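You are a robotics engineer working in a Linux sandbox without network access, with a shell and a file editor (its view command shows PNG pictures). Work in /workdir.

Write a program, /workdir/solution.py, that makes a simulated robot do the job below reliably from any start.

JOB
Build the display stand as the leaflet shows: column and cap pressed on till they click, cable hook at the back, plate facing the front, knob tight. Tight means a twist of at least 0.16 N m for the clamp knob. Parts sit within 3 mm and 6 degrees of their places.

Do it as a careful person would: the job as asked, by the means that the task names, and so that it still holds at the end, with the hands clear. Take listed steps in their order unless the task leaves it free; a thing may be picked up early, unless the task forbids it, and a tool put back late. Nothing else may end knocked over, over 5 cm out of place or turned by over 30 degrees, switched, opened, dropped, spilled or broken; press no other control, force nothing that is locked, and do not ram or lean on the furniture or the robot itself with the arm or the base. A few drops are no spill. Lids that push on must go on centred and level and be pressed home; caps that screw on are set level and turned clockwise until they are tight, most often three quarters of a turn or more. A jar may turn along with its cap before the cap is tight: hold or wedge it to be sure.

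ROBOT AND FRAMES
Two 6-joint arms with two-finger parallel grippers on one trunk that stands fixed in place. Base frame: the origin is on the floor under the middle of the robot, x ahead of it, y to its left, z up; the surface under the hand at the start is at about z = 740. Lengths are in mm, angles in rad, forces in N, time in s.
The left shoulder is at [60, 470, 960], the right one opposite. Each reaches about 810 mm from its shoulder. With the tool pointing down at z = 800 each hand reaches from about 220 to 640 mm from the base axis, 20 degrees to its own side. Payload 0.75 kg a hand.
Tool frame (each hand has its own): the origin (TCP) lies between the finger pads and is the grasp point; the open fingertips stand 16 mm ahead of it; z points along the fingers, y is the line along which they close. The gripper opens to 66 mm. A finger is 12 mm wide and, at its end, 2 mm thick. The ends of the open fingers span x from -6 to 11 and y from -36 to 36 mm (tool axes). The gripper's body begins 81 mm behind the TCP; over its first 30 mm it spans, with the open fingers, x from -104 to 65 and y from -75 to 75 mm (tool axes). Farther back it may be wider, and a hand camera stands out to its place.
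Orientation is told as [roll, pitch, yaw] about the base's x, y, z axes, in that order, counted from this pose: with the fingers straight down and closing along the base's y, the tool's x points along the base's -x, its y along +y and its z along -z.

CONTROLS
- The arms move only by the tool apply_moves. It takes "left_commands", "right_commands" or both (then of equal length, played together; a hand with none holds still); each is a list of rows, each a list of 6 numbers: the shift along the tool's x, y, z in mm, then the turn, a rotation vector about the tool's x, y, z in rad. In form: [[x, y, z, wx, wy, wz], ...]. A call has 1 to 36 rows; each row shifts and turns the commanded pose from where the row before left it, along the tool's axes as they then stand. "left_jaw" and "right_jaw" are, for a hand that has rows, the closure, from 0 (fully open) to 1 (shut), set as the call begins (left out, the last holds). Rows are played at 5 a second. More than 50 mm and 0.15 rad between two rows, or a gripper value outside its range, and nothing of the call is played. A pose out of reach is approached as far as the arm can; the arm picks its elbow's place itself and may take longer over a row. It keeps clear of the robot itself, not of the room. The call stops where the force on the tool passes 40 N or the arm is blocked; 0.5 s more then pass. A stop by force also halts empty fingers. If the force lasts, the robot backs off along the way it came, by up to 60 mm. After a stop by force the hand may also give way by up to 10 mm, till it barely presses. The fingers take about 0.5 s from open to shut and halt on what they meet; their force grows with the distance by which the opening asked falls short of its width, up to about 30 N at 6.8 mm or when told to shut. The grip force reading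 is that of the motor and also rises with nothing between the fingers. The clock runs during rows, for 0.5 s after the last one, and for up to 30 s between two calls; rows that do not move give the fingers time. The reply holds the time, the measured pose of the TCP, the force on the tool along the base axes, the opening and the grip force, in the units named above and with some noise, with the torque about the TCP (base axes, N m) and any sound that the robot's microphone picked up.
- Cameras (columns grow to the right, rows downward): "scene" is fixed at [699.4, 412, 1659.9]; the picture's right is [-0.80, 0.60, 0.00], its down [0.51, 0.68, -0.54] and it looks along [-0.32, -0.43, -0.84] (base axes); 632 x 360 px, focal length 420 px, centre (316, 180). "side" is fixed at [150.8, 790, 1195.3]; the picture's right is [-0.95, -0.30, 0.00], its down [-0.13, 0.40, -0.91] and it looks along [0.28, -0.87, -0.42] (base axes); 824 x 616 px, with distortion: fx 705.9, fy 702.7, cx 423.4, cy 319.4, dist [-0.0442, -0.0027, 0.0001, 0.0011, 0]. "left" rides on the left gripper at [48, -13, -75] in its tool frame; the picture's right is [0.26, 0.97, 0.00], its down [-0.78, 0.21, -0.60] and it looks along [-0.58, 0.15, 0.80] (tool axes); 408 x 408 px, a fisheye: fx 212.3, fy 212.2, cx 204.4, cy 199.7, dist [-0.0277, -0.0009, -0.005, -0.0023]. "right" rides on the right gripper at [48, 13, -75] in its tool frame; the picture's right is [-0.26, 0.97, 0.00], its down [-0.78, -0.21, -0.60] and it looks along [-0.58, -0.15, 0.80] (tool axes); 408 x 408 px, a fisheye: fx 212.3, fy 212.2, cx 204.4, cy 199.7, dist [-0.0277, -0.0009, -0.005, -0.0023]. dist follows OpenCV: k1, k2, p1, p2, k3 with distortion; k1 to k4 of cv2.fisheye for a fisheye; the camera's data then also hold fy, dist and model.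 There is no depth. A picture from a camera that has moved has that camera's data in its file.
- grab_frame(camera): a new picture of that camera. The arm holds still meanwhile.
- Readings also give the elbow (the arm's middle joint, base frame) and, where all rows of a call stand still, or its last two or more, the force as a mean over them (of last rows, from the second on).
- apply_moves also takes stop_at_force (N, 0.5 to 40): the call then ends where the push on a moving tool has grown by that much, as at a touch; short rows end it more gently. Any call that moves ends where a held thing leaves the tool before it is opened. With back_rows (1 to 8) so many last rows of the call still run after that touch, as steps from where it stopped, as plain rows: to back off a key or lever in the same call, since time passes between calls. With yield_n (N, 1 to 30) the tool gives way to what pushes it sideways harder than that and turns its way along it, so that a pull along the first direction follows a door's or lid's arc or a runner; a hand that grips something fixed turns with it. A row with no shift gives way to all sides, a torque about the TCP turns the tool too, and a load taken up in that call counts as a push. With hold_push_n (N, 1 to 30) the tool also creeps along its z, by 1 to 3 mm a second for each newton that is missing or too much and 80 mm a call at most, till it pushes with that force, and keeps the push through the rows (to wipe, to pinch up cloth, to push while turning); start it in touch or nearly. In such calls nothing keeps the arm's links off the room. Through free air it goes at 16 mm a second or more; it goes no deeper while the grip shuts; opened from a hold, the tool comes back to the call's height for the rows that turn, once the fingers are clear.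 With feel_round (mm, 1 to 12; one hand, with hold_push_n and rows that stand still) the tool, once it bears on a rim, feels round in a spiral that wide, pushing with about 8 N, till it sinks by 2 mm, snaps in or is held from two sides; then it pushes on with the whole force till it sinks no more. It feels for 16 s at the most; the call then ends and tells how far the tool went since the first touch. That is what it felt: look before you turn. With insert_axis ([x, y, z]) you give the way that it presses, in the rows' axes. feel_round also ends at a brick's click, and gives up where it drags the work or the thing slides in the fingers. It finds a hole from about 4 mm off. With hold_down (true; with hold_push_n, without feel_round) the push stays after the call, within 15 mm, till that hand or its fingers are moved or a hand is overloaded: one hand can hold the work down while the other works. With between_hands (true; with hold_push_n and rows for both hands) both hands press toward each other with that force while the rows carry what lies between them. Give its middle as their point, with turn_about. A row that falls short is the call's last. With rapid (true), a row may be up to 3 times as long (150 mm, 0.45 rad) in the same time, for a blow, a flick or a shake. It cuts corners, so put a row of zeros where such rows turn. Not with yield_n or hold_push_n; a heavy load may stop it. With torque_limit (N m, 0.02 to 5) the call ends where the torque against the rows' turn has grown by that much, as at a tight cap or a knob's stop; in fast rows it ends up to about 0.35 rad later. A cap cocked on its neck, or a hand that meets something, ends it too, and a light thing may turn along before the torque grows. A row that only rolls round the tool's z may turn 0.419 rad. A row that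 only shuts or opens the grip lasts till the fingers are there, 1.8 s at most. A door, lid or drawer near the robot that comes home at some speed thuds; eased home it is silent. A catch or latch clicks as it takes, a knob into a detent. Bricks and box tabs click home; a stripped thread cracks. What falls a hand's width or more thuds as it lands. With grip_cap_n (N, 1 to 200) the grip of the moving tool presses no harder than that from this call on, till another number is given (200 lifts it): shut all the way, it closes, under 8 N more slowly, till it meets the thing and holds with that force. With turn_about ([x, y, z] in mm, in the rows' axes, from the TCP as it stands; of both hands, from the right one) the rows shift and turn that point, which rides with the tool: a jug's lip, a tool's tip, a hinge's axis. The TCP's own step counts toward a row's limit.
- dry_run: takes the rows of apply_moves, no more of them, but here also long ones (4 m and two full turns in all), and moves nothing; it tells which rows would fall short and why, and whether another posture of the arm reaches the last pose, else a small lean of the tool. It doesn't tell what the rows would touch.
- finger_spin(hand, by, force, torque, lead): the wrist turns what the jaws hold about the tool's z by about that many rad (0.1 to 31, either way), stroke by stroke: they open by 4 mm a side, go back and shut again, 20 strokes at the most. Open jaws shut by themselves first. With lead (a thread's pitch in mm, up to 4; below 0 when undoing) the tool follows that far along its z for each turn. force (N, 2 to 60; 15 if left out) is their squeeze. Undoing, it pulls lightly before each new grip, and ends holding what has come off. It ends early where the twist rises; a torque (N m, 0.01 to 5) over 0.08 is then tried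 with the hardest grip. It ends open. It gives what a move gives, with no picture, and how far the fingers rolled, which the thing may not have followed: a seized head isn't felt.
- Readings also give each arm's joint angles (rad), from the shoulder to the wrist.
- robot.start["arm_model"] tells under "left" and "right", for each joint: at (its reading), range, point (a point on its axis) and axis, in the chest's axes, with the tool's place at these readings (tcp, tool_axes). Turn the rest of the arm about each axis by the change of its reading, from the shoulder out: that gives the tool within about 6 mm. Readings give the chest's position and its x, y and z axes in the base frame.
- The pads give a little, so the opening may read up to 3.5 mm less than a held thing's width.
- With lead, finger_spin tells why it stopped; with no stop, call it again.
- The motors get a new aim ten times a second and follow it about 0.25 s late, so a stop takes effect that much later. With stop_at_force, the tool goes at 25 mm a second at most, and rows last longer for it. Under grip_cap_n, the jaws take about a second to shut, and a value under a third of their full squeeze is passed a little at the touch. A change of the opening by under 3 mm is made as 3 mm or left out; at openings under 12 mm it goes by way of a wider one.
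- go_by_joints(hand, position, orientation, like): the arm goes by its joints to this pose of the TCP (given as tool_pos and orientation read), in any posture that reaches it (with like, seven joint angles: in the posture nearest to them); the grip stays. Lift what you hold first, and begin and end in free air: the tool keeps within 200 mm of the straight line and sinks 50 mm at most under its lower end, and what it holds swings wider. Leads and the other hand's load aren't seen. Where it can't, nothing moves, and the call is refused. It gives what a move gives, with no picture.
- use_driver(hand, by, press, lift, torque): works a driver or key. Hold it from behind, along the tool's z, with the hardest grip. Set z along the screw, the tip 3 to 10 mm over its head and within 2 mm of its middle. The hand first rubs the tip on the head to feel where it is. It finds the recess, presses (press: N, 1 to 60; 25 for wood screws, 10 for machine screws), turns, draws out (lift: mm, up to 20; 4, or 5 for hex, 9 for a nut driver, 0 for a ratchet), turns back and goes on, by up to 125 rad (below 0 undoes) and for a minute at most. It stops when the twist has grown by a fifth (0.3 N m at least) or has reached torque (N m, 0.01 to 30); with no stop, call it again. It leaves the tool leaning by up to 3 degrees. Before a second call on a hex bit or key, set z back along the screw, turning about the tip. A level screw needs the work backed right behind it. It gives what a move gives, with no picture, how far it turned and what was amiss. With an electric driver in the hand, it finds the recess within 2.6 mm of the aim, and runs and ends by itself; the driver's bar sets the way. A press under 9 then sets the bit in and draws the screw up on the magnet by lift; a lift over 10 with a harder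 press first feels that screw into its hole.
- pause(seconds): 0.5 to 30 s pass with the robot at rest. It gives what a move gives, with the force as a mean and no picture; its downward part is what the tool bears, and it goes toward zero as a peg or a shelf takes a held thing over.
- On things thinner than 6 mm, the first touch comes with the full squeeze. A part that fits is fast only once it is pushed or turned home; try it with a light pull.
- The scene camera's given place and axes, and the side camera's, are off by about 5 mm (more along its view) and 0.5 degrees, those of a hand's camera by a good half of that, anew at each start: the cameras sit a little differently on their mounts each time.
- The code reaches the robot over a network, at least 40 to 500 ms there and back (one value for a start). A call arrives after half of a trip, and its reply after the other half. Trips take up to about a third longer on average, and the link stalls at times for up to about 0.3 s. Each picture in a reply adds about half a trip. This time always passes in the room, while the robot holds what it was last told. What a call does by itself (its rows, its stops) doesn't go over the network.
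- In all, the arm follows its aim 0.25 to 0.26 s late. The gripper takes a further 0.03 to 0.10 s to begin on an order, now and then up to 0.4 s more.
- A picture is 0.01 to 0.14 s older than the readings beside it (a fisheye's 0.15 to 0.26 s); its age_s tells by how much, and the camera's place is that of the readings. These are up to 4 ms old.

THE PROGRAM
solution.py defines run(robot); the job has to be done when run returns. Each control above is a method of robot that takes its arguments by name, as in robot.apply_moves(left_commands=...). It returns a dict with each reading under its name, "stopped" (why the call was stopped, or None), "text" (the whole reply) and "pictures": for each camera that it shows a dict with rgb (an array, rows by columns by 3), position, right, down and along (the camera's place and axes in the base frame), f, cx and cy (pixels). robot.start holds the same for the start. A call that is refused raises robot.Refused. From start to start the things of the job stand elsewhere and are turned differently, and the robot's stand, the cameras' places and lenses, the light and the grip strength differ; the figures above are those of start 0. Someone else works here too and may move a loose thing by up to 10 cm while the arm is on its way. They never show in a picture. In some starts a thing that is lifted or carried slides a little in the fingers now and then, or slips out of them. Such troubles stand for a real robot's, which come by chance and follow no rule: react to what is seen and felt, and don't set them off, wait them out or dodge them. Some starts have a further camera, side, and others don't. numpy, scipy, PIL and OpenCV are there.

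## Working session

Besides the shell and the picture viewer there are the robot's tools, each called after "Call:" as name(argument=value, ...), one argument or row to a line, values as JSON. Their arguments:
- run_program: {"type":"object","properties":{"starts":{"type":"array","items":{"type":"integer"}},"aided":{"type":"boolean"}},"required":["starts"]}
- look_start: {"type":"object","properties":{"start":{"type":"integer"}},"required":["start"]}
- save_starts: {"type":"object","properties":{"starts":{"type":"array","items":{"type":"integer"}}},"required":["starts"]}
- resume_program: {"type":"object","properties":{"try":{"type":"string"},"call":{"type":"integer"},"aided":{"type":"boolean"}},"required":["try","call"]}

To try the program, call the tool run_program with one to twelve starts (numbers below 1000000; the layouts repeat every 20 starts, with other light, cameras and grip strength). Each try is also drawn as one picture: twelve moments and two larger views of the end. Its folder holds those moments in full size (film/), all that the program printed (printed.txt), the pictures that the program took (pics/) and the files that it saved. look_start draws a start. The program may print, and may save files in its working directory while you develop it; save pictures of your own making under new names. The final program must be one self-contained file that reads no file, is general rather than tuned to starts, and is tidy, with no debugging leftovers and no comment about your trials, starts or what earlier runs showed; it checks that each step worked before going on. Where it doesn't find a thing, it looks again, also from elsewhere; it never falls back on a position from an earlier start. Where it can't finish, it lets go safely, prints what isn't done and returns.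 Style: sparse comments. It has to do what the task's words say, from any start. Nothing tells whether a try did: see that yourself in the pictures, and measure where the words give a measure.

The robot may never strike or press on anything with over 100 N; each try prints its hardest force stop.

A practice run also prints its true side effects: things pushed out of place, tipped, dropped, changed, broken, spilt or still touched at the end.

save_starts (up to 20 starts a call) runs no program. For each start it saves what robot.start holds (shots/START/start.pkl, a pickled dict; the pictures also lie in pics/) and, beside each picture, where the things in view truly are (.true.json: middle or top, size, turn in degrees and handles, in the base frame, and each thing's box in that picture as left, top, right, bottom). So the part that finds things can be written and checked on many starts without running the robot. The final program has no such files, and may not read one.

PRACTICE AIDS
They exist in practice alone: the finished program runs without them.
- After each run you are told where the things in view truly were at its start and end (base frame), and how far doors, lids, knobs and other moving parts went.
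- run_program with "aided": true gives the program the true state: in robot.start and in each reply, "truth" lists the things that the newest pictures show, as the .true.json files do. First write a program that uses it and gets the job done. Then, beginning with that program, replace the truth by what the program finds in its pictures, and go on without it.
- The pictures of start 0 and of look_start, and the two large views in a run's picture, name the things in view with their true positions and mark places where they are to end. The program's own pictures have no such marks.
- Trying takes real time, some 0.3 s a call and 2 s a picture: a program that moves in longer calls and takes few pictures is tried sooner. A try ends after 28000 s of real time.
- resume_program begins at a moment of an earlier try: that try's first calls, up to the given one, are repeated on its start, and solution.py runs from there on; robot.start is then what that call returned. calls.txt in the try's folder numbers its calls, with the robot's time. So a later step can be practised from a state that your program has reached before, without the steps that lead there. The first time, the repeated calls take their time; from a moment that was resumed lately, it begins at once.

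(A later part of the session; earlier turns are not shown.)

```bash
cd /workdir && cat src/arm.py src/room.py
```

```text
# One arm: its calibration and its moves

DRIFT = spread_of(0.5, 0.003)
FRICTION_LAG = np.array([0.0045, 0.011, 0.006, 0.002, 0.002, 0.003])
STIFFNESS = np.array([70.0, 160.0, 200.0, 55.0, 75.0, 28.0])
OPEN = 66.0
# The middle of the pads, and the end of the shut fingers
PAD, TIP = np.array([3.0, 0.0, 10.0]), np.array([3.3, 0.0, 15.7])


def camera_pose(picture):
    axes = np.c_[picture["right"], picture["down"], picture["along"]]
    return pose(picture["position"], Rotation.from_matrix(axes).as_matrix())


class Arm:
    def __init__(self, robot, belief, name):
        self.robot, self.belief, self.name = robot, belief, name
        self.root = pose(shoulder(name) - 127 * UP)
        self.offsets = Offsets(belief, np.zeros(6), np.full(6, 0.027))
        self.base = Node(belief, self.root, spread_of(2.5, 0.006))
        self.flange = Node(belief, pose([-1, 0.3, 0]), spread_of(1.5, 0.008))
        self.drift = Node(belief, pose(), DRIFT)
        self.reading = None
        self.note(robot.start)
        self.command = self.reading
        self.given_mount = inv(self.reading) @ camera_pose(robot.start["pictures"][name])
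        self.mount = Node(belief, self.given_mount, spread_of(2.5, 0.006))
        self.lag, self.bias = FRICTION_LAG.copy(), np.zeros(6)
        self.partner = self.held = self.held_width = None
        self.heard = ""

    def note(self, reply):
        value = {key[len(self.name) + 1:]: v for key, v in reply.items() if key.startswith(self.name + "_")}
        self.set_reading(pose(value["tool_pos"], Rotation.from_euler("xyz", value["orientation"]).as_matrix() @ DOWN))
        self.angles = np.delete(np.array(value["joint angles"], float), 2)
        self.width, self.twist = value["width"], value["moment"][2]

    def set_reading(self, T):
        if self.reading is not None:
            d = difference(self.reading, T)
            keep = np.exp(-(norm(d[:3]) + 150 * norm(d[3:])) / 250)
            faded = Guess(moved(pose(), keep * difference(pose(), self.drift.T)), keep * self.drift.guess().J)
            self.drift.become(faded, DRIFT * np.sqrt(1 - keep ** 2))
        self.reading = T

    def call(self, control, **options):
        reply = getattr(self.robot, control)(**options)
        for arm in (self, self.partner):
            arm.note(reply)
        self.heard += " ".join(line for line in reply["text"].splitlines() if line.startswith("heard"))
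        return reply

    # The true pose of the tool

    def place(self):
        q = self.angles + self.offsets.T
        T = forward(self.name, q)
        J = np.zeros((6, STATES))
        J[:, self.offsets.slot] = difference(T, forward(self.name, q + 1e-5 * np.eye(6))).T / 1e-5
        rest = inv(self.root) @ self.reading @ inv(forward(self.name, self.angles))
        return self.base.guess() @ rest @ Guess(T, J) @ self.flange.guess() @ self.drift.guess()

    def where(self):
        return self.links(self.q)[1]

    @property
    def q(self):
        return inverse(self.name, self.reading, self.angles)

    def links(self, q):
        fore, tool = self.base.T @ inv(self.root) @ np.array(links(self.name, q + self.offsets.T))
        return fore, tool @ self.flange.T @ self.drift.T

    def solve(self, G, near=None):
        """The joint readings at which the tool is truly at the poses G."""
        T = self.root @ inv(self.base.T) @ G @ inv(self.flange.T @ self.drift.T)
        return inverse(self.name, T, near) - self.offsets.T

    def picture(self):
        picture = self.robot.grab_frame(camera=self.name)["pictures"][self.name]
        self.set_reading(camera_pose(picture) @ inv(self.given_mount))
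        return self.view(picture)

    def view(self, picture):
        node = Node(self.belief, self.place() @ self.mount.guess(), spread_of(0.05, 0.0004))
        return View(picture, node, self.mount.T, self.width)

    # Moves

    def play(self, poses, opening=None, check=True, **options):
        """Commands these poses, one a row. Returns why the robot stopped, or None."""
        poses = np.concatenate([line(a, b, 48, 0.145) for a, b in zip([self.command, *poses], poses)])
        if opening is not None:
            options[self.name + "_jaw"] = float(np.clip(1 - opening / OPEN, 0, 1))
        for part in np.array_split(poses, (len(poses) + 35) // 36):
            rows = difference(np.concatenate([[self.command], part[:-1]]), part)
            reply = self.call("apply_moves", **{self.name + "_commands": rows.tolist()}, **options)
            stopped = reply["stopped"] or ("out of reach" if "out of reach" in reply["text"] else None)
            self.command = self.reading if stopped else part[-1]
            if check and self.lost_hold():
                raise Trouble(f"the {self.held.kind} slipped out of the fingers")
            if stopped:
                return stopped
        return None

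    def lost_hold(self):
        return self.held is not None and self.width < self.held_width - 8

    def follow(self, path, opening=None, learn=True, **options):
        """Runs through joint readings, leading each moving joint by its friction, then lets the joints rest."""
        side = np.clip(np.diff(np.vstack([self.q, path]), axis=0) / 0.0006, -1, 1)
        lead = path + self.bias + side * self.lag
        stopped = self.play(forward(self.name, np.vstack([lead, lead[-1], path[-1] + self.bias])), opening, **options)
        if learn and not stopped:
            short = np.clip(path[-1] - self.q, -0.007, 0.007) * (np.abs(side[-1]) == 1) * [1, 1, 1, 0.3, 0.3, 0.3]
            self.bias = np.clip(self.bias + 0.3 * short, -0.015, 0.015)
            self.lag = np.clip(self.lag + 0.15 * short * side[-1], 0.5 * FRICTION_LAG, 2 * FRICTION_LAG)
        return stopped

    def straight(self, G, step=8.0, **options):
        return self.follow(self.chain(line(self.where(), G, step)), **options)

    def chain(self, poses, near=None):
        path = [self.q if near is None else near]
        for G in poses:
            path.append(self.solve(G, path[-1]))
        return np.array(path[1:])

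    def settle(self, G, tolerance, point=PAD, tries=3):
        """Corrects the tool's pose till a point of it is within the tolerance; height counts for less."""
        for attempt in range(tries + 1):
            T = self.where()
            error = norm((apply(G, point) - apply(T, point)) * [1, 1, 0.5])
            turn = norm(difference(T, G)[3:])
            if (error < tolerance and turn < 0.02) or attempt == tries:
                return error
            goal = pose(apply(G, point), T[:3, :3]) @ pose(-point) if turn < 0.012 else G
            self.follow(self.solve(goal, self.q)[None])

    def deflection(self, q, force, point=np.zeros(3)):
        """How far the soft joints must be commanded past q for a point of the tool to exert a force."""
        spots = apply(forward(self.name, q + 1e-5 * np.r_[np.zeros((1, 6)), np.eye(6)]), point)
        return (spots[1:] - spots[0]) @ force / 1e-5 / 1000 / STIFFNESS

    def exert(self, G, forces, point=np.zeros(3), **options):
        """Aims at the pose G while pushing with each of the forces in turn, one a row."""
        q = self.solve(G, self.q)
        return self.play(forward(self.name, np.array([q + self.bias + self.deflection(q, f, point) for f in forces])),
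                         **options)

    def relax(self):
        self.play(line(self.command, forward(self.name, self.q + self.bias), 10))

    def grip(self, opening):
        self.play([self.command] * 3, opening)

    def feel_for_hole(self):
        down = (-UP @ self.where()[:3, :3]).tolist()
        self.call("apply_moves", **{self.name + "_commands": [[0] * 6] * 2}, hold_push_n=4, feel_round=3.5, insert_axis=down)
        self.command = self.reading


# Keeping clear of things

FAR = 30.0
FLOOR = block(-500, 1500, -1500, 1500, 0, TABLE)
PLATFORM = block(-200, 185, -600, 600, 700, 836)
FOREARM = block(0, FORE + 25, -32, 32, -32, 32)
JAWS = block(-25, 30, -60, 60, -80, 16)


class Cloud:
    """Points on a body, each with a margin, in small groups."""

    def __init__(self, points, margins, cell=30.0, size=16):
        group = np.unique(np.floor(points / cell), axis=0, return_inverse=True)[1].ravel()
        members = [np.flatnonzero(group == g) for g in range(group.max() + 1)]
        index = np.array([np.resize(m[i:i + size], size) for m in members for i in range(0, len(m), size)])
        self.points, self.margins = points[index], np.broadcast_to(margins, len(points))[index]
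        self.centres = self.points.mean(1)
        self.radii = (norm(self.points - self.centres[:, None]) + self.margins).max(1)

    def gap(self, poses, obstacles, limit=FAR):
        """For each pose of the body, its distance from the obstacles, up to the limit."""
        best = np.full(len(poses), float(limit))
        for shape, T in obstacles:
            local = inv(T) @ poses
            outside = np.clip(np.abs(apply(local, self.centres) - shape.centre) - shape.half, 0, None)
            i, j = np.nonzero(norm(outside) < self.radii + limit)
            if len(i):
                np.minimum.at(best, i, (shape.distance(apply(local[i], self.points[j])) - self.margins[j]).min(1))
        return best


def finger_cloud():
    fine, coarse = FINGER.skin(4), FINGER.skin(9)
    return np.r_[fine[fine[:, 2] > -10], coarse[coarse[:, 2] <= -10]]


FINGER_POINTS, GRIPPER_POINTS = finger_cloud(), GRIPPER.skin(12)
FOREARM_CLOUD = Cloud(np.outer(np.arange(0, FORE + 1, 20), [1, 0, 0]), 36.0)
SKINS = {kind: shape.skin(6) for kind, shape in SHAPES.items() if kind != "board"}


def hand_cloud(width, held=None):
    """The hand with its fingers this far apart, and the part that it holds."""
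    finger = FINGER_POINTS + [0, width / 2, 0]
    points = np.r_[finger, finger * [1, -1, 1], GRIPPER_POINTS]
    margins = np.clip(-points[:, 2] / 16, 0, 6)
    if held:
        skin = apply(held.T, SKINS[held.kind])
        points, margins = np.r_[points, skin], np.r_[margins, np.zeros(len(skin))]
    return Cloud(points, margins)


empty_hand = functools.cache(hand_cloud)


def bodies(arm):
    fore, tool = arm.links(arm.q)
    return [(GRIPPER, tool), (JAWS, tool), (FOREARM, fore)]


class Room:
    def __init__(self):
        self.things, self.fixtures = [], []
        self.random = np.random.default_rng(0)

    def obstacles(self, skip=()):
        things = [(t.shape, t.where()) for t in self.things if t not in skip and t.root().parent is None]
        return [(FLOOR, pose()), (PLATFORM, pose())] + self.fixtures + things

    def gap(self, arm, q, cloud, obstacles, limit=FAR):
        fore, tool = arm.links(q)
        return np.minimum(cloud.gap(tool, obstacles, limit), FOREARM_CLOUD.gap(fore, obstacles, limit))

    def route(self, arm, goal, cloud, margin=20.0):
        """Joint readings, a row apart, that lead to the goal through free air."""
        obstacles = self.obstacles() + bodies(arm.partner)
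        ends = np.array([arm.q, goal])
        tools = arm.links(ends)[1]
        room_at_ends = self.gap(arm, ends, cloud, obstacles)
        known = {}

        def free(i, j):
            if (i, j) not in known:
                path = joint_line(arm.name, stops[i], stops[j], 14, 0.1)
                away = [norm(difference(T, arm.links(path)[1]) * spread_of(1, 100)) for T in tools]
                need = np.minimum(margin, np.min(room_at_ends[:, None] - 1 + 0.2 * np.array(away), 0))
                known[i, j] = (self.gap(arm, path, cloud, obstacles) >= need).all()
            return known[i, j]

        stops = list(ends)
        for extra in (0, 10, 30, 60):
            while len(stops) < 2 + extra:
                share = self.random.choice([0, 1, self.random.random()])
                T = forward(arm.name, ends[0] + share * (ends[1] - ends[0]))
                T[:3, 3] += self.random.normal(size=3) * extra + UP * self.random.uniform(20, 200)
                T[:2, 3] += unit((shoulder(arm.name) - T[:3, 3])[:2]) * self.random.uniform(0, 120)
                q = inverse(arm.name, T, ends[0] + share * (ends[1] - ends[0]))
                if np.isfinite(strain(q)):
                    stops.append(q)
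            length = norm((np.array(stops)[:, None] - stops) * [1, 1, 1, 0.5, 0.5, 0.3]) + 0.05
            ways = [(0, 1)] + [(0, i, 1) for i in range(2, len(stops))]
            ways += [(0, i, j, 1) for i, j in itertools.permutations(range(2, len(stops)), 2)]
            for way in sorted(ways, key=lambda w: length[w[:-1], w[1:]].sum()):
                legs = sorted(zip(way, way[1:]), key=lambda leg: min(leg))
                if all(known.get(leg, True) for leg in legs) and all(free(*leg) for leg in legs):
                    return np.concatenate([joint_line(arm.name, stops[i], stops[j]) for i, j in zip(way, way[1:])])
        raise Trouble(f"no free way for the {arm.name} arm")

    def travel(self, arm, goal, opening=None):
        if not np.isfinite(strain(goal, True)):
            raise Trouble(f"the {arm.name} arm cannot reach that far")
        path = self.route(arm, goal, hand_cloud(max(opening or 0, arm.width), arm.held))
        eased = np.vstack([(arm.q + path[0]) / 2, path[:-1], (3 * path[-1] + np.vstack([arm.q, path])[-2]) / 4, goal])
        stopped = arm.follow(eased, opening, learn=False)
        if stopped or np.abs(arm.q - goal).max() > 0.15:
            raise Trouble(f"the {arm.name} arm did not arrive ({stopped or 'other posture'})")

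    def withdraw(self, arm):
        """Draws the hand straight out into free air."""
        T, cloud, obstacles = arm.where(), hand_cloud(arm.width, arm.held), self.obstacles()
        back, home = -T[:3, 2], unit((shoulder(arm.name) - T[:3, 3]) * [1, 1, 0])
        best = -np.inf, T
        for length, way in itertools.product((60, 90, 120), (back, UP, back + unit(back * [1, 1, 0]), back + home)):
            G = pose(length * unit(way)) @ T
            path = arm.chain(line(T, G, 5))
            gap = self.gap(arm, np.vstack([arm.q, path]), cloud, obstacles)
            merit = min(gap[-1], 15) + 5 * min(gap.min() - min(gap[0], 4), 0) - length / 30 - min(strain(path[-1]), 20)
            best = max(best, (merit, G), key=lambda b: b[0])
        arm.straight(best[1], learn=False)


def joint_line(hand, a, b, step=26.0, turn=0.12):
    T = forward(hand, a + np.linspace(0, 1, 9)[:, None] * (b - a))
    d = difference(T[:-1], T[1:])
    count = int(8 * max(norm(d[:, :3]).max() / step, norm(d[:, 3:]).max() / turn, np.abs(b - a).max() / 8 / 0.15)) + 1
    return a + np.linspace(0, 1, count + 1)[1:, None] * (b - a)
```

```bash
cd /workdir && cat src/plan.py
```

```text
# Choosing grasps and places

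APPROACH, LIFT, HOVER = 60.0, 45.0, 15.0
STAGING = 1.5
SLACK = 12.0

# Where the pads go: point, width there, number of directions, extra cost
HOLDS = {
    "foot": [((0, 0, 32), 29, 4, 0)],
    "column": [((0, 0, z), 36, 4, cost) for z, cost in ((172, 0), (145, 0.1), (118, 0.1), (95, 0.3), (45, 0.8))],
    "boot": [((0, 0, 11), 53, 4, 0)],
    "clip": [((0, 0, 9.5), 47, 2, 0)],
    "spacer": [((0, 0, 21), 45, 4, 0)],
    "arm": [((38, 0, 20), 26, 2, 0), ((0, 0, 20), 49, 2, 0.2)],
    "washer": [((0, 0, 3), 26, 12, 0), ((0, 0, 7.5), 26, 12, 0.5)],
    "plate": [((0, 0, 17), 26, 2, 0), ((-4, 0, 20), 26, 2, 0.3)],
    "cap": [((0, 0, 12), 37, 4, 0), ((0, 0, 9), 37, 4, 0.3)],
    "knob": [((0, 0, 12), 31.5, 12, 0)],
}


class OutOfReach(Trouble):
    """No grasp was found."""


def turns_of(kind):
    return pose(R=rz(np.arange(TURNS[kind]) * 2 * np.pi / TURNS[kind]))


def tilt(tools):
    return np.pi - lean(tools)


class Grasps:
    """Tool poses in a part's frame. Those of one family differ only by a turn that leaves the part the same."""

    def __init__(self, kind, tool, width, cost, family, least):
        self.kind, self.tool, self.least = kind, np.array(tool), least
        self.width, self.cost = np.broadcast_to(width, len(tool)), np.broadcast_to(cost, len(tool))
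        self.family = np.unique(family, axis=0, return_inverse=True)[1].ravel()

    def best_of_family(self, cost):
        return np.stack([cost[..., self.family == f].min(-1) for f in range(self.family.max() + 1)], -1)[..., self.family]

    def gaps(self, tools, obstacles, chosen):
        """The open hand's distance from obstacles, for a row of poses for each of the chosen grasps."""
        gap = np.zeros(tools.shape[:2])
        for width in np.unique(self.width[chosen]):
            k = chosen & (self.width == width)
            gap[k] = empty_hand(width + SLACK).gap(tools[k].reshape(-1, 4, 4), obstacles, 8).reshape(k.sum(), -1)
        return gap


@functools.cache
def all_grasps(kind):
    rows = []
    for index, (point, width, count, cost) in enumerate(HOLDS[kind]):
        for angle, k in itertools.product(np.radians(np.arange(-180, 180, 7.5)), range(count)):
            tool = aim(point, 2 * np.pi * k / count, angle) @ pose(-PAD * [kind != "knob", 1, 1])
            rows.append((tool, width, cost + 0.3 * (angle < -0.01), (index, angle, k * (TURNS[kind] == 1))))
    grasps = Grasps(kind, *zip(*rows), 0.8)
    way_in = backed(grasps.tool[:, None], np.array([0, 15, 30, 45]))
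    fits = grasps.gaps(way_in, [(SHAPES[kind], pose())], np.ones(len(rows), bool)).min(1) > 1
    return Grasps(kind, *zip(*itertools.compress(rows, fits)), 0.8)


def present_grasp(arm):
    kind = arm.held.kind
    return Grasps(kind, turns_of(kind) @ inv(arm.held.T), round(arm.width + 1.5), 0.0, [0] * TURNS[kind], -1.5)


class Step:
    """The place of one part on the stand: on a post of its base, whose tip it meets at the height entry over its seat."""

    def __init__(self, kind, base, seat, tip, fall, before):
        self.kind, self.base, self.seat, self.entry, self.fall = kind, base, pose(seat), tip - seat[2], fall
        self.on_foot = next((s.on_foot for s in before if s.kind == base), pose()) @ self.seat
        self.stand = [(SHAPES["foot"], pose()), (FLOOR, pose(-BOARD_TOP * UP))] + [(SHAPES[s.kind], s.on_foot) for s in before]
        self.part, self.fast, self.regrasps = None, False, 0

    def detour(self):
        """The cost of putting the part down to take it anew."""
        return STAGING * (1 + self.regrasps)

    @functools.lru_cache(40)
    def fit(self, grasps):
        """For each grasp: how ill it suits this step, and how low over the seat the hand can bring the part."""
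        heights = np.linspace(self.entry + HOVER, 0, int(self.entry / 6) + 4)
        tools = raised(self.on_foot @ grasps.tool[:, None], heights)
        angle = tilt(grasps.tool)
        steepest = {"knob": 0.1, "column": 2.0}.get(self.kind, 1.2)
        free = grasps.gaps(tools, self.stand, angle < steepest) > grasps.least + 2
        reached = np.cumprod(free, 1).sum(1)
        low = heights[np.maximum(reached - 1, 0)]
        cost = 0.008 * np.clip(low - 50, 0, None) + 0.4 * (low > 92) + 3 * np.clip(angle - 1, 0, None)
        return np.where((low <= self.fall) & (angle < steepest), cost, np.inf), low


def make_steps():
    steps = []
    for kind, base, seat, tip, fall in (
            ("column", "foot", (0, 0, FOOT_TOP), STUB_TOP, 0), ("boot", "column", (0, 0, 0), COLUMN_LENGTH, 165),
            ("clip", "column", (0, 0, 19.8), COLUMN_LENGTH, 145), ("spacer", "column", (0, 0, 33.8), COLUMN_LENGTH, 130),
            ("spacer", "column", (0, 0, 68.8), COLUMN_LENGTH, 95), ("arm", "column", (0, 0, 103.8), COLUMN_LENGTH, 40),
            ("washer", "arm", (STUD_X, 0, 34.2), STUD_TOP, 25), ("plate", "arm", (STUD_X, 0, 39.2), STUD_TOP, 15),
            ("cap", "column", (0, 0, COLUMN_LENGTH - 6), COLUMN_LENGTH, 0), ("knob", "arm", (STUD_X, 0, 65.4), STUD_TOP, 0)):
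        steps.append(Step(kind, base, seat, tip, fall, list(steps)))
    return steps


# Drawn by its stub, the foot rolls like a cart whose axle lies this far ahead of the stub.
AXLE = 132.0


def trail(F, directions, lengths, step=10.0):
    """The poses of the foot as its stub is drawn along straight lines."""
    poses, yaw = [], heading(F)
    for gone in np.arange(step, lengths.max() + 1, step):
        yaw = yaw - (gone <= lengths) * np.sin(directions - yaw) * step / AXLE
        poses.append(pose(F[..., :3, 3] + np.minimum(gone, lengths)[:, None] * rz(directions)[..., 0], rz(yaw)))
    return np.stack(poses, 1)


class Planner:
    """Rates grasps for both arms: costs come in arrays whose last two axes run over the arms and the grasps."""

    def __init__(self, scene, arms):
        self.scene, self.arms = scene, arms

    def costs(self, grasps, tools, usable, obstacles=None):
        """The cost of running through a row of tool poses for each grasp: strain, and the risk of touching things."""
        usable = np.broadcast_to(usable, tools.shape[:-3])
        costs = np.full((len(self.arms),) + usable.shape, np.inf)
        for cost, arm in zip(costs, self.arms):
            q = arm.solve(tools[usable], arm.solve(tools[usable][:, :1]))
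            jump = np.abs(np.diff(q, axis=1)).max((1, 2), initial=0) > 0.9
            cost[usable] = strain(q, grasps.least < 0).max(1) + 2 * jump + 0.25 * tilt(tools[usable][:, 0]) ** 2
            if obstacles:
                fore = arm.links(q)[0]
                cost[usable] += np.where(FOREARM_CLOUD.gap(fore[:, -2], obstacles, 8) < 5, np.inf, 0)
        if obstacles:
            gap = grasps.gaps(tools, obstacles, np.isfinite(costs).any(0)).min(1)
            costs += np.where(gap < grasps.least, np.inf, 0.012 * (8 - gap) ** 2)
        return np.moveaxis(costs, 0, -2)

    def take(self, grasps, T, obstacles=None):
        """The cost of picking a part up from the poses T, or of putting it down there."""
        G = T[..., None, :, :] @ grasps.tool
        ways = [backed(G, APPROACH), backed(G, APPROACH / 2), G, raised(G, LIFT)] if obstacles else [G]
        lever = norm((apply(G, PAD) - apply(T, MIDDLES[grasps.kind])[..., None, :])[..., :2])
        steepest = 1.9 if grasps.kind == "column" else 1.1
        extra = grasps.cost + (lever / (40 if grasps.kind == "column" else 80)) ** 2
        return self.costs(grasps, np.stack(ways, -3), tilt(G) < steepest, obstacles) + extra[..., None, :]

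    def seat(self, step, grasps, foot, obstacles=None):
        """The cost of bringing a part to its place on the stand."""
        fit, low = step.fit(grasps)
        heights = np.stack([low * 0 + step.entry + HOVER, low, (low + step.entry) / 2], 1)[:, :3 if obstacles else 1]
        tools = foot[..., None, None, :, :] @ raised(step.on_foot @ grasps.tool[:, None], heights)
        return fit + (3 if step.kind == "knob" else 1.5) * self.costs(grasps, tools, np.isfinite(fit), obstacles)

    def around_stand(self, part):
        foot = self.scene.parts("foot")[0]
        return foot.T, self.scene.obstacles([part] + [t for t in self.scene.things if t.root() is foot])

    def spots(self, kind, obstacles, highest):
        """Poses in which a part could be put down on the board or the foot, clear of other things."""
        scene = self.scene
        points = apply(scene.board.T, lift(list(itertools.product(range(-120, 121, 20), range(-280, 281, 20))), 0))
        points[:, 2] = scene.ground(points)
        ring = points[:, None] + 32 * rz(np.arange(8) * np.pi / 4)[..., 0]
        room = np.min([shape.distance(apply(inv(T), points + 30 * UP)) for shape, T in obstacles], 0)
        points = points[(scene.ground(ring) == points[:, 2:]).all(1) & (room > 29) & (points[:, 2] <= highest)]
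        S = []
        for rest in RESTS[kind]:
            yaws = np.arange(0, 2 * np.pi / (TURNS[kind] if abs(rest[2, 2]) > 0.99 else 1) - 0.01, np.pi / 8)
            S.append((pose(points[:, None], rz(yaws)) @ rest).reshape(-1, 4, 4))
        upright = np.concatenate([np.full(len(s), i == 0) for i, s in enumerate(S)])
        return np.concatenate(S), upright

    def staging(self, step, part, grasps, picking, keep_clear=()):
        """The best spot to put a part down and take it anew: total cost, pose, and the costs of the first grasps."""
        kind, second = step.kind, all_grasps(step.kind)
        obstacles = self.scene.obstacles([part]) + list(keep_clear)
        onward = second.best_of_family(self.seat(step, second, *self.around_stand(part)))
        S, upright = self.spots(kind, obstacles, BOARD_TOP + FOOT_TOP * (not keep_clear))
        cloud = Cloud(SKINS[kind], 0.0)

        def rate(S, upright, obstacles=None):
            first = picking + grasps.best_of_family(self.take(grasps, S, obstacles))
            then = (self.take(second, S, obstacles) + onward).min((-2, -1))
            return first.min((-2, -1)) + np.minimum(then, 8 + 2 * lean(S)) + 0.5 * ~upright, first

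        best = np.inf, None, picking + np.inf
        for chosen in (upright, ~upright):
            if best[0] < 8 or not chosen.any():
                break
            pool = np.flatnonzero(chosen)
            pool = self.scene.random.permutation(pool)[:900]
            pool = pool[cloud.gap(raised(S[pool], 12), obstacles, 12) > 7]
            rough = rate(S[pool], upright[pool])[0]
            for _ in range(25):
                if not len(pool) or rough.min() >= best[0]:
                    break
                k = pool[rough.argmin()]
                points = apply(S[k], SKINS[kind])
                if np.ptp(self.scene.ground(points)) == 0:
                    cost, first = rate(S[k], upright[k], obstacles)
                    best = min(best, (cost, S[k], first), key=lambda b: b[0])
                rough = np.where(pool == k, np.inf, rough + 0.3 * (norm(S[pool, :3, 3] - S[k, :3, 3]) < 30))
        return best

    def best(self, grasps, costs):
        a, g = np.unravel_index(costs.argmin(), costs.shape)
        if not np.isfinite(costs[a, g]):
            raise OutOfReach(f"neither hand can get at the {grasps.kind}")
        return self.arms[a], grasps.tool[g], grasps.width[g]

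    def choose_pick(self, step, part, keep_clear=()):
        """The arm, the tool's pose in the part's frame and the width for taking a part up."""
        grasps = all_grasps(part.kind)
        picking = self.take(grasps, part.T, self.scene.obstacles([part]))
        total = picking + grasps.best_of_family(self.seat(step, grasps, *self.around_stand(part)))
        if keep_clear or total.min() > picking.min() + step.detour() + 0.5:
            cost, _, first = self.staging(step, part, grasps, picking, keep_clear)
            if keep_clear or cost + step.detour() < total.min():
                total = first
        return self.best(grasps, total)

    def choose_touch(self, part, tools, width):
        """The same for the easiest of some given tool poses."""
        grasps = Grasps(part.kind, tools, width, 0.0, range(len(tools)), 0.5)
        G = part.where() @ grasps.tool
        ways = backed(G[:, None], np.array([APPROACH, APPROACH / 2, 0]))
        return self.best(grasps, self.costs(grasps, ways, tilt(G) < 1.1, self.scene.obstacles([part])))

    def choose_view(self, part):
        """An arm and its joint readings for a clear, slanting view of a part."""
        scene, random, best = self.scene, self.scene.random, (np.inf, None, None)
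        spots, obstacles = apply(part.where(), SPOTS[part.kind]), scene.obstacles()
        for arm in self.arms:
            x, y, _ = spots.mean(0) - shoulder(arm.name)
            G = aim(np.zeros(3), np.arctan2(y, x) + random.uniform(-1.3, 1.3, 120), random.uniform(-0.3, 0.35, 120))
            ray = G[:, :3, :3] @ arm.mount.T[:3, :3] @ unit([0, -0.3, 1])
            eyes = spots.mean(0) - random.uniform(150, 260, (120, 1)) * ray
            G[:, :3, 3] = eyes - G[:, :3, :3] @ arm.mount.T[:3, 3]
            q = arm.solve(G)
            costs = strain(q) + 0.25 * norm((q - arm.q) * [2, 2, 1, 1, 1, 0.5]) + norm(eyes - spots.mean(0)) / 200
            costs[scene.gap(arm, q, empty_hand(OPEN), obstacles) < 25] = np.inf
            for k in np.argsort(costs)[:20]:
                hidden = np.any([t.shape.blocked(apply(inv(t.where()), spots), apply(inv(t.where()), eyes[k]), -1)
                                 for t in scene.things[1:] if t is not part], 0)
                best = min(best, (costs[k] + 3 * hidden.mean(), arm, q[k]), key=lambda b: b[0])
        if not np.isfinite(best[0]):
            raise Trouble(f"the {part.kind} cannot be looked at")
        return best[1:]

    def choose_seat(self, step, arm):
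        """For the part in the hand: the cost, its pose on its base, and how low the hand can bring it."""
        grasps = present_grasp(arm)
        cost = self.seat(step, grasps, *self.around_stand(arm.held))[self.arms.index(arm)]
        k = cost.argmin()
        return cost[k], step.seat @ turns_of(step.kind)[k], step.fit(grasps)[1][k]

    def choose_spot(self, step, arm, keep_clear=()):
        """The cost of putting down the part in the hand, and its pose there."""
        grasps = present_grasp(arm)
        picking = np.array([[0 if a is arm else np.inf] for a in self.arms])
        cost, spot, _ = self.staging(step, arm.held, grasps, picking, keep_clear)
        if spot is None:
            return cost, None
        return cost, spot @ turns_of(step.kind)[self.take(grasps, spot, self.scene.obstacles())[self.arms.index(arm)].argmin()]

    def foot_costs(self, steps, feet):
        """How hard the given steps would be with the foot at each of these poses."""
        total, taken = 0.0, []
        for step in steps:
            grasps = all_grasps(step.kind)
            seating = grasps.best_of_family(self.seat(step, grasps, feet))
            cost = seating.min((1, 2)) + STAGING + 1
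            for part in [p for p in self.scene.parts(step.kind) if p.parent is None and p not in taken][:1]:
                taken.append(part)
                picking = self.take(grasps, part.T, self.scene.obstacles(taken))
                if np.isfinite(picking).any():
                    cost = np.minimum(cost, (picking - picking.min() + seating).min((1, 2)))
            total = total + np.minimum(cost, 20)
        return total

    def choose_drag(self, foot, steps):
        """The next straight pull that brings the foot within easy reach, and the parts in its way; None if it may stay."""
        scene, random = self.scene, self.scene.random
        first = trail(foot.T, random.uniform(-np.pi, np.pi, 2500), 10.0 * random.integers(2, 14, 2500))
        second = trail(first[:, -1], random.uniform(-np.pi, np.pi, 2500), 10.0 * random.integers(-8, 12, 2500).clip(0))
        paths = np.concatenate([np.broadcast_to(foot.T, (2500, 1, 4, 4)), first, second], 1)
        legs = norm(np.diff(paths[..., :3, 3][:, [0, first.shape[1], -1]], axis=1))
        outline = SKINS["foot"][SKINS["foot"][:, 2] < 1]
        outline = lift(outline[ConvexHull(outline[:, :2]).vertices, :2], 10)
        overhang = (np.abs(apply(inv(scene.board.T) @ paths, outline) - scene.board.shape.centre) - scene.board.shape.half)[..., :2].max((2, 3))
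        stud = norm((apply(paths[:, -1], [STUD_X, 0, 0]) - shoulder("right"))[:, :2])
        chosen = np.flatnonzero((overhang.max(1) < max(45, overhang[0, 0] + 3)) & (stud < 560))
        cost = 0.006 * legs.sum(1) + 0.4 * (legs[:, 1] > 0) + 0.02 * overhang[:, -1].clip(0) + 0.9
        chosen = chosen[np.argsort(cost[chosen])][:400]
        costs = self.foot_costs(steps, np.concatenate([foot.T[None], paths[chosen, -1]]))
        best = costs[0], None
        cloud = Cloud(SKINS["foot"][np.abs(SKINS["foot"][:, 2] - 10) < 4.5], 0.0)
        grasps = all_grasps("foot")
        parts = [t for t in scene.things[1:] if t.root() is not foot]
        for total, k in sorted(zip(costs[1:] + cost[chosen], chosen))[:150]:
            if total >= best[0]:
                break
            hits = [(gap < min(7, gap[0] - 1)).any() for gap in (cloud.gap(paths[k], [o], 10) for o in scene.fixtures + [(t.shape, t.T) for t in parts])]
            blockers = list(itertools.compress(parts, hits[len(scene.fixtures):]))
            total += (STAGING + 1) * len(blockers)
            if total < best[0] and not any(hits[:len(scene.fixtures)]):
                path = paths[k, :int(legs[k, 0] / 10 + 1.5)]
                G = path[None, [0, len(path) // 2, -1]] @ grasps.tool[:, None]
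                tools = np.concatenate([backed(G[:, :1], APPROACH), G], 1)
                pulling = self.costs(grasps, tools, tilt(grasps.tool) < 1.1, scene.obstacles([foot] + blockers)) + grasps.cost
                a, g = np.unravel_index(pulling.argmin(), pulling.shape)
                if total + pulling.min() < best[0]:
                    best = total + pulling.min(), (self.arms[a], grasps.tool[g], path, blockers, paths[k])
        return best[1]
```

```bash
cd /workdir && cat src/find.py
```

```text
# Finding things by their colours and outlines

TINT = {"board": "light", "foot": "dark", "boot": "dark", "cap": "dark", "arm": "dark", "spacer": "grey",
        "column": "pale", "clip": "red", "knob": "red", "plate": "blue", "washer": "gold"}
BAND = 12.0
ON_PEG = {"plate": pose([0, 0, 38.7], ry(0.055)), "washer": pose(8 * UP)}
LYING_LOOSE = spread_of([5, 5, 4], [0.1, 0.1, 0.08])
# How far a part may shift unnoticed
ON_GROUND, IN_HAND = spread_of([3, 3, 2], [0.02, 0.02, 0.06]), spread_of([2.5, 0.3, 2.5], [0.015, 0.06, 0.015])
PEGS = {"plate": block(-5, 5, -5, 5, 0, 60), "washer": block(-5, 5, -5, 5, 0, 8)}
WALL = block(-700, 700, 570, 700, -10, 700)
CELL = 3.0
MERIT = np.array([0.6, 0.2, 0.2])
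RANDOM = np.random.default_rng(0)


def soft(x):
    return 0.5 + 0.5 * np.tanh(x / 2)


def tint_maps(image):
    """How far each pixel has each tint, judged against the green mat."""
    r, g, b = np.moveaxis(cv2.GaussianBlur(image, (0, 0), 0.8) + 4, -1, 0)
    ratios = np.log(np.stack([r / g, b / g, (r + g + b) / 3], -1))
    mat = ratios[(ratios[..., 0] < -0.16) & (ratios[..., 1] < -0.08) & (ratios[..., 2] > 4)]
    warm, cold, bright = np.moveaxis(ratios - (np.median(mat, 0) if len(mat) > 1500 else [-0.28, -0.22, 4.75]), -1, 0)
    maps = {"green": soft((0.17 - warm) / 0.04) * soft((0.15 - cold) / 0.04),
            "red": soft((warm - 0.68) / 0.06) * soft((cold + 0.35) / 0.06),
            "blue": soft((cold - 0.2) / 0.03) * soft((cold - warm + 0.1) / 0.04),
            "gold": soft((-0.16 - cold) / 0.04) * soft((warm - 0.18) / 0.03) * soft((0.75 - warm) / 0.06)}
    plain = np.clip(1 - sum(maps.values()), 0, 1)
    for name, share in (("dark", -bright), ("grey", 0.3 - bright), ("pale", bright + 0.3), ("light", bright - 0.1)):
        maps[name] = plain * soft(share / 0.09)
    maps["grey"] += maps["green"] * soft((-0.25 - bright) / 0.07)
    return maps


def edge_field(image):
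    """The strength of the edges from 0 to 1, as a vector at twice the angle of their normals."""
    smooth = cv2.GaussianBlur(image, (0, 0), 0.7)
    gy, gx = np.gradient(smooth, axis=(0, 1))
    field = cv2.GaussianBlur(np.stack([(gx * gx - gy * gy).mean(-1), 2 * (gx * gy).mean(-1)], -1), (0, 0), 0.7)
    return field / (norm(field) + (2.5 + 0.06 * smooth.mean(-1)) ** 2)[..., None]


class Scan:
    """A view prepared for searching, with the gripper and the given things blanked out."""

    def __init__(self, view, known=()):
        self.view = view
        height, width = view.rgb.shape[:2]
        uv = np.stack(np.meshgrid(np.arange(1.5, width, 4), np.arange(1.5, height, 4)), -1)
        hidden = view.hidden(900 * view.rays(uv.reshape(-1, 2)), [(t.shape, t.where()) for t in known])
        hidden = cv2.resize(hidden.reshape(uv.shape[:2]).astype(np.float32), (width, height))
        self.clear = (hidden < 0.15).astype(np.float32)
        self.tints, self.field = tint_maps(view.image), edge_field(view.image) * self.clear[..., None]
        self.ready = {}

    def maps(self, kind):
        if kind not in self.ready:
            own = self.tints[TINT[kind]]
            other = {"board": self.tints["green"], "column": self.tints["dark"], "spacer": 1 - self.tints["dark"]}.get(kind, 1 - own)
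            colours = [np.where(self.clear, own, 0.5), np.where(self.clear, other, 0.6)]
            self.ready[kind] = np.dstack([self.field, *colours]).astype(np.float32)
        return self.ready[kind]

    def at(self, points, image):
        """The image's values at points of the room, and how well these are seen."""
        P = apply(inv(self.view.node.T), points)
        uv = self.view.project(P)
        weight = self.view.sample(uv, self.clear) * self.view.inside(uv) * np.minimum(350 / norm(P), 1.2) ** 2
        return self.view.sample(uv, image), weight

    def sees(self, kind, T):
        weight = self.at(apply(T, SPOTS[kind]), self.clear)[1]
        return weight.mean() * np.mean(weight > 0)


class Look:
    """How a kind of thing looks in one scan at about the pose T: its edges, and spots in and around it."""

    def __init__(self, scan, kind, T):
        self.view, self.maps = scan.view, scan.maps(kind)
        X = inv(self.view.node.T) @ T
        shape, eye = SHAPES[kind], inv(X)[:3, 3]
        p, t, m, weight, contour = shape.outline(eye, max(1, len(shape.axis) // 220))
        n = self.view.linearise(X, p, t, m)[1]
        self.normals = np.c_[n[:, 0] ** 2 - n[:, 1] ** 2, 2 * n[:, 0] * n[:, 1]] * (weight / weight.sum())[:, None]
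        inside = SPOTS[kind][~shape.blocked(SPOTS[kind] + 1.5 * unit(eye - SPOTS[kind]), eye)]
        around = (p + 3 * norm(eye - p)[:, None] / self.view.f[0] * m)[contour]
        around = around[~shape.blocked(around + 700 * unit(around - eye), eye)]
        if kind == "column":
            inside, around = inside[inside[:, 2] > BAND + 2], inside[inside[:, 2] < BAND - 1]
        if kind == "board":
            out, depth = unit(m * [1, 1, 0]), np.resize([4, 8, 14, 22], (len(p), 1))
            inside, around = p - depth * out, p + 0.8 * depth * out
        self.points = np.c_[np.r_[p, inside, around], np.ones(len(p) + len(inside) + len(around))].T.astype(np.float32)
        self.ends = len(p), len(p) + len(inside)

    def rate(self, T):
        """For each of the poses T, how well the edges, the colours inside and those around agree, from 0 to 1."""
        P = (inv(self.view.node.T) @ T)[:, :3].astype(np.float32) @ self.points
        edges, inside, around = np.split(self.view.sample(self.view.project(P.swapaxes(1, 2)), self.maps), self.ends, 1)
        colours = [part.sum(1) / max(part.shape[1], 1) for part in (inside[..., 2], around[..., 3])]
        along = edges[..., 0] * self.normals[:, 0] + edges[..., 1] * self.normals[:, 1]
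        return np.stack([along.clip(0, None).sum(1), *colours], -1)


class Pattern:
    """The looks of a kind of thing in those scans that show it best."""

    def __init__(self, scans, kind, T, most=4):
        weights = np.array([scan.sees(kind, T) + 1e-6 for scan in scans])
        chosen = np.argsort(-weights)[:most]
        self.looks, self.weights = [Look(scans[i], kind, T) for i in chosen], weights[chosen]

    def rate(self, T):
        return np.average([look.rate(T) for look in self.looks], 0, self.weights)

    def improve(self, guess, count=400, rounds=12):
        """Draws ever closer samples round a pose, given with its covariance. Returns the best pose and its merit."""
        T, spread = guess
        mean, stiffness = np.zeros(6), np.linalg.inv(spread)
        for _ in range(rounds):
            d = mean + RANDOM.normal(size=(count, 6)) @ np.linalg.cholesky(spread).T
            merit = self.rate(moved(T, d)) @ MERIT - 0.002 * dot(d @ stiffness, d)
            order = np.argsort(-merit)[:count // 14]
            mean, spread = d[order].mean(0), 0.75 * np.cov(d[order].T) + 0.25 * spread
        return moved(T, d[order[0]]), merit[order[0]]


def surface_spots(kind):
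    points = SHAPES[kind].skin(4 if kind != "board" else 100)
    points = RANDOM.permutation(points[np.abs(SHAPES[kind].distance(points)) < 0.3])
    return np.r_[points[:110], points[points[:, 2] < BAND][:40 * (kind == "column")]]


SPOTS = {kind: surface_spots(kind) for kind in SHAPES}


def scout(sight, kind, scan, tries=1):
    """Gives a sight the pose that a wide search finds as its hint."""
    guess, camera = sight.guess(), sight.view.node
    covariance = 2 * camera.belief.covariance(guess) + np.diag(spread_of(0.3, 0.003) ** 2)
    pattern = Pattern([scan], kind, camera.T @ guess.T)
    found = [pattern.improve((camera.T @ guess.T, covariance)) for _ in range(tries)]
    sight.hint = inv(camera.T) @ max(found, key=lambda f: f[1])[0]


def loose(T, point, sigma):
    """The pose T, with the covariance of shifts along the room's axes and turns about a point of the thing."""
    A = adjoint(inv(T) @ pose(apply(T, point)))
    return T, A @ np.diag(np.square(sigma)) @ A.T


class Border(Sight):
    """A sight of the board that, while it seeks far and wide, heeds only steps from cream to green."""

    def __init__(self, scan, board, others):
        super().__init__(scan.view, board.shape, board.place, others)
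        self.contrast = (scan.tints["green"] - scan.tints["light"]).astype(np.float32)

    def search(self, uv, n, spread):
        if spread < 3:
            return super().search(uv, n, spread)
        s = np.arange(-2.5 * spread - 2, 2.5 * spread + 2.1)
        side = self.view.sample(uv[:, None] + s[:, None] * n[:, None], self.contrast)
        step, s = ((side[:, 4:] - side[:, :-4]).clip(0, 2) / 2) ** 2, s[2:-2]
        k = (step * np.exp(-0.5 * (s / (1.5 * spread)) ** 2)).argmax(1)
        return s[k], step[np.arange(len(k)), k]


def mean_at(image, points, R):
    """For each cell of a plan view, the mean of its values at the points, turned by R round that cell."""
    cells = np.round((points @ R.T)[:, :2] / CELL).astype(int)
    half = np.abs(cells).max()
    kernel = np.zeros((2 * half + 1,) * 2, np.float32)
    np.add.at(kernel, tuple((cells + half).T), 1 / len(cells))
    return cv2.filter2D(image.astype(np.float32), -1, kernel)


def wedge(x, half_width):
    s = Shape()
    s.solid([[x - back, y, z] for y in (-half_width, half_width) for back, z in ((0, -8), (175, 262), (330, 262), (330, -8))])
    return s.done()


def usual_rests(kind):
    return [ON_PEG[kind]] if kind in ON_PEG else RESTS[kind][:1 + (kind == "column")]


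def all_rests(kind):
    return usual_rests(kind)[:kind in ON_PEG] + RESTS[kind][:1 if kind == "foot" else None]


class Scene(Room):
    """What is known of the things on the table."""

    def __init__(self, belief):
        super().__init__()
        self.belief = belief
        self.board = Thing(belief, "board", pose([470, -60, BOARD_TOP], rz(np.pi)), spread_of([70, 70, 0.3], [0.001, 0.001, 0.06]))
        self.things.append(self.board)

    def furnish(self):
        """Marks the leaflets behind the board and the wall beside it as things to keep clear of."""
        self.fixtures += [(shape, self.board.T) for shape in (wedge(-168, 285), wedge(-330, 700), WALL)]

    def parts(self, kind):
        return [t for t in self.things if t.kind == kind]

    def sight(self, view, thing):
        return Sight(view, thing.shape, thing.place, [t for t in self.things if t is not thing])

    def lose(self, thing):
        self.things.remove(thing)
        thing.forget()

    def ground(self, p):
        height = np.full(p.shape[:-1], TABLE)
        for thing, top in [(self.board, BOARD_TOP)] + [(foot, BOARD_TOP + FOOT_TOP) for foot in self.parts("foot")]:
            height[thing.shape.distance(apply(inv(thing.T), lift(p[..., :2], top - 4))) < 0] = top
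        return height

    def level(self, thing):
        """Where a part seems to lie flat on level ground, takes that for certain."""
        points = apply(thing.T, SKINS[thing.kind])
        under = np.full(1, BOARD_TOP) if thing.kind == "foot" else self.ground(points)
        for rest in RESTS[thing.kind]:
            turn = Rotation.align_vectors([UP], [thing.T[:3, :3] @ rest[2, :3]])[0]
            middle = apply(thing.T, MIDDLES[thing.kind])
            flat = pose(lift(middle[:2], under[0] + apply(rest, MIDDLES[thing.kind])[2]), turn.as_matrix()) @ pose(-middle) @ thing.T
            if np.ptp(under) == 0 and turn.magnitude() < 0.07 and norm(flat[:3, 3] - thing.T[:3, 3]) < 4:
                upright = pose(MIDDLES[thing.kind], rest[:3, :3].T)
                sigma = spread_of([99, 99, 0.3], [0.003, 0.003, 9])
                self.belief.update([Tie(lambda: thing.guess() @ upright, flat @ upright, sigma)], (1, 1))
                return

    def on_table(self, p):
        x, y, _ = np.moveaxis(apply(inv(self.board.T), p), -1, 0)
        return (-290 < x) & (x < 190) & (abs(y) < 560) & ((x > -160) | (abs(y) > 230))

    def anchor(self, view):
        """Ties a view to the board, however far off its camera is read."""
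        scan = Scan(view)
        sight = Border(scan, self.board, self.things[1:])
        spreads = (20, 18, 16, 12, 10, 8, 6, 4, 3, 2, 1.5, 1, 1)
        if self.belief.sigma(sight.guess())[:3].max() > 25:
            scout(sight, "board", scan, 3)
            spreads = (0, 0) + spreads
        return bool(self.belief.absorb([sight], spreads, 0.6))

    def refit(self, view, thing):
        """Fits a thing that may have shifted, with all that is on it. Returns the share of its edges that are seen."""
        sigma, pivot = (IN_HAND, PAD) if thing.parent else (ON_GROUND, apply(thing.T, MIDDLES[thing.kind]))
        sigma, pivot = sigma * spread_of(1, min(1, 100 / thing.shape.reach)), inv(thing.T) @ pose(pivot)
        before, scan = self.belief.save(), Scan(view)
        best = 0.0, 0.0, before
        for scale in (0.25, 1, 3):
            self.belief.restore(before)
            thing.loosen(scale * sigma, pivot)
            own = self.sight(view, thing)
            sights = [own] + [self.sight(view, t) for t in self.things if t is not thing and t.root() is thing]
            if scale >= 1:
                scout(own, thing.kind, scan)
            good = self.belief.absorb(sights, HINTED if scale >= 1 else FINE)
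            merit = sum(s.support - 0.2 * s.count for s in good)
            if merit > 1.1 * best[0]:
                best = merit, max(s.score for s in good), self.belief.save()
            if scale >= 1 and best[1] > 0.55:
                break
        self.belief.restore(best[2])
        if best[1] and not thing.parent:
            self.level(thing)
        return best[1]

    def choose_fit(self, view, thing, poses, sigma):
        """Gives a thing that one of the poses which the view bears out best, refined. Returns the share of edges seen."""
        sight, first, merits = self.sight(view, thing), thing.T, []
        for thing.T in poses:
            sight.measure(sight.guess().T, 1.5, True)
            merits.append(sight.support - 0.3 * sight.count)
        thing.become(poses[np.argmax(merits)], sigma)
        if self.belief.absorb([sight], least=0.3):
            return sight.score
        thing.become(first, sigma)
        return 0.0

    def plan_view(self, scans, tint, height):
        """A grid this high over the ground, and the edges and the tint that the scans agree on there."""
        grid = np.stack(np.meshgrid(np.arange(-310, 211, CELL), np.arange(-580, 581, CELL), indexing="ij"), -1)
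        points = apply(self.board.T, lift(grid, 0))
        points[..., 2] = ndimage.gaussian_filter(self.ground(points), 15 / CELL) + height
        seen = [scan.at(points, np.dstack([norm(scan.field), scan.tints[tint]])) for scan in scans]
        total = sum(weight for _, weight in seen)[..., None] + 0.5
        edges, own = np.moveaxis(sum(value * weight[..., None] for value, weight in seen) / total, -1, 0)
        return points, edges - ndimage.gaussian_filter(edges, 7 / CELL), own

    def guesses(self, scans, kind, rest, count):
        """Rough poses in which a kind of part may be lying in a given way."""
        shape, eye = SHAPES[kind], apply(inv(rest), 3000 * UP)
        p, _, m, _, contour = shape.outline(eye)
        rim, around = apply(rest, p), apply(rest, (p + 7 * m)[contour])
        hull = planes_of(apply(rest, shape.points)[:, :2])
        around = around[(around[:, :2] @ hull[:, :2].T + hull[:, 2]).max(1) > 0]
        top = apply(rest, SKINS[kind][~shape.blocked(SKINS[kind] + unit(eye), eye)])
        height = np.percentile(rim[:, 2], 70)
        rim = rim[np.abs(rim[:, 2] - height) < 12]
        across = (rim - rim.mean(0))[:, :2] @ np.linalg.eigh(np.cov(rim[:, :2].T))[1][:, 0]
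        tint, weight = TINT[kind], 0.2 if kind == "column" else 0.4
        if kind == "column" and height > 100:
            tint, top = "dark", 0.6 * top
        points, edges, own = self.plan_view(scans, tint, height)
        period = 2 * np.pi / (TURNS[kind] if abs(rest[2, 2]) > 0.99 else 1)
        turns = rz(np.linspace(0, period, int(period * norm(rim[:, :2]).max() / 6) + 1, endpoint=False))
        merit = np.array([np.minimum(mean_at(edges, rim[across > 0], R), mean_at(edges, rim[across <= 0], R))
                          + weight * (mean_at(own, top, R) - (1 + (tint == "gold")) * mean_at(own, around, R))
                          for R in turns]) * self.on_table(points)
        window = 1 + int(len(turns) / period / 2), 9, 9
        peaks = np.argwhere((merit > 0.04) & (merit == ndimage.maximum_filter(merit, window, mode="wrap")))
        return [pose(points[i, j] - height * UP, self.board.T[:3, :3] @ turns[k]) @ rest
                for k, i, j in peaks[np.argsort(-merit[tuple(peaks.T)])][:count]]

    def polish(self, scans, kind, T, share, rounds):
        sigma = share * LYING_LOOSE * spread_of(1, min(1, 60 / SHAPES[kind].reach))
        return Pattern(scans, kind, T).improve(loose(T, MIDDLES[kind], sigma), 140, rounds)

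    def add(self, kind, T, views):
        """Adds a part near the pose T and fits it to the views. Returns it, and the share of its edges that they show."""
        thing = Thing(self.belief, kind, pose(apply(T, MIDDLES[kind])), spread_of(3, 0.08))
        thing.become(thing.guess() @ (inv(thing.T) @ T), np.zeros(6))
        sights = [self.sight(view, thing) for view in views]
        self.belief.update(sights)
        self.things.append(thing)
        return thing, sum(s.support for s in sights) / (sum(s.count for s in sights) + 15)

    def overlaps(self, kind, T):
        return any((t.shape.distance(apply(inv(t.where()) @ T, SPOTS[kind])) < -1).mean() > 0.04
                   or norm(apply(T, MIDDLES[kind]) - apply(t.where(), MIDDLES[t.kind])) < 20 for t in self.things[1:])

    def find(self, kinds, views, rests, on_foot=False):
        """Adds one part of each of the listed kinds that the views show. Returns the kinds still missing."""
        scans = [Scan(view, [t for t in self.things[1:] if not (on_foot and t.kind == "foot")]) for view in views]
        candidates = []
        for kind in dict.fromkeys(kinds):
            count = kinds.count(kind)
            rough = [self.polish(scans, kind, T, 0.6, 1) for rest in rests(kind) for T in self.guesses(scans, kind, rest, 5 + count)]
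            for T, _ in sorted(rough, key=lambda r: -r[1])[:1 + count]:
                candidates.append((kind, *self.polish(scans, kind, self.polish(scans, kind, T, 1, 4)[0], 0.4, 4)))
        missing = list(kinds)
        for kind, T, merit in sorted(candidates, key=lambda c: -c[2]):
            if kind in missing and merit > 0.47 and not self.overlaps(kind, T):
                saved = self.belief.save()
                thing, share = self.add(kind, T, views)
                if merit + share > 1.0:
                    missing.remove(kind)
                    self.level(thing)
                    if kind in PEGS and abs(thing.T[2, 3] - BOARD_TOP - ON_PEG[kind][2, 3]) < 5:
                        self.fixtures.append((PEGS[kind], pose(lift(thing.T[:2, 3], BOARD_TOP))))
                else:
                    self.lose(thing)
                    self.belief.restore(saved)
        return missing
```

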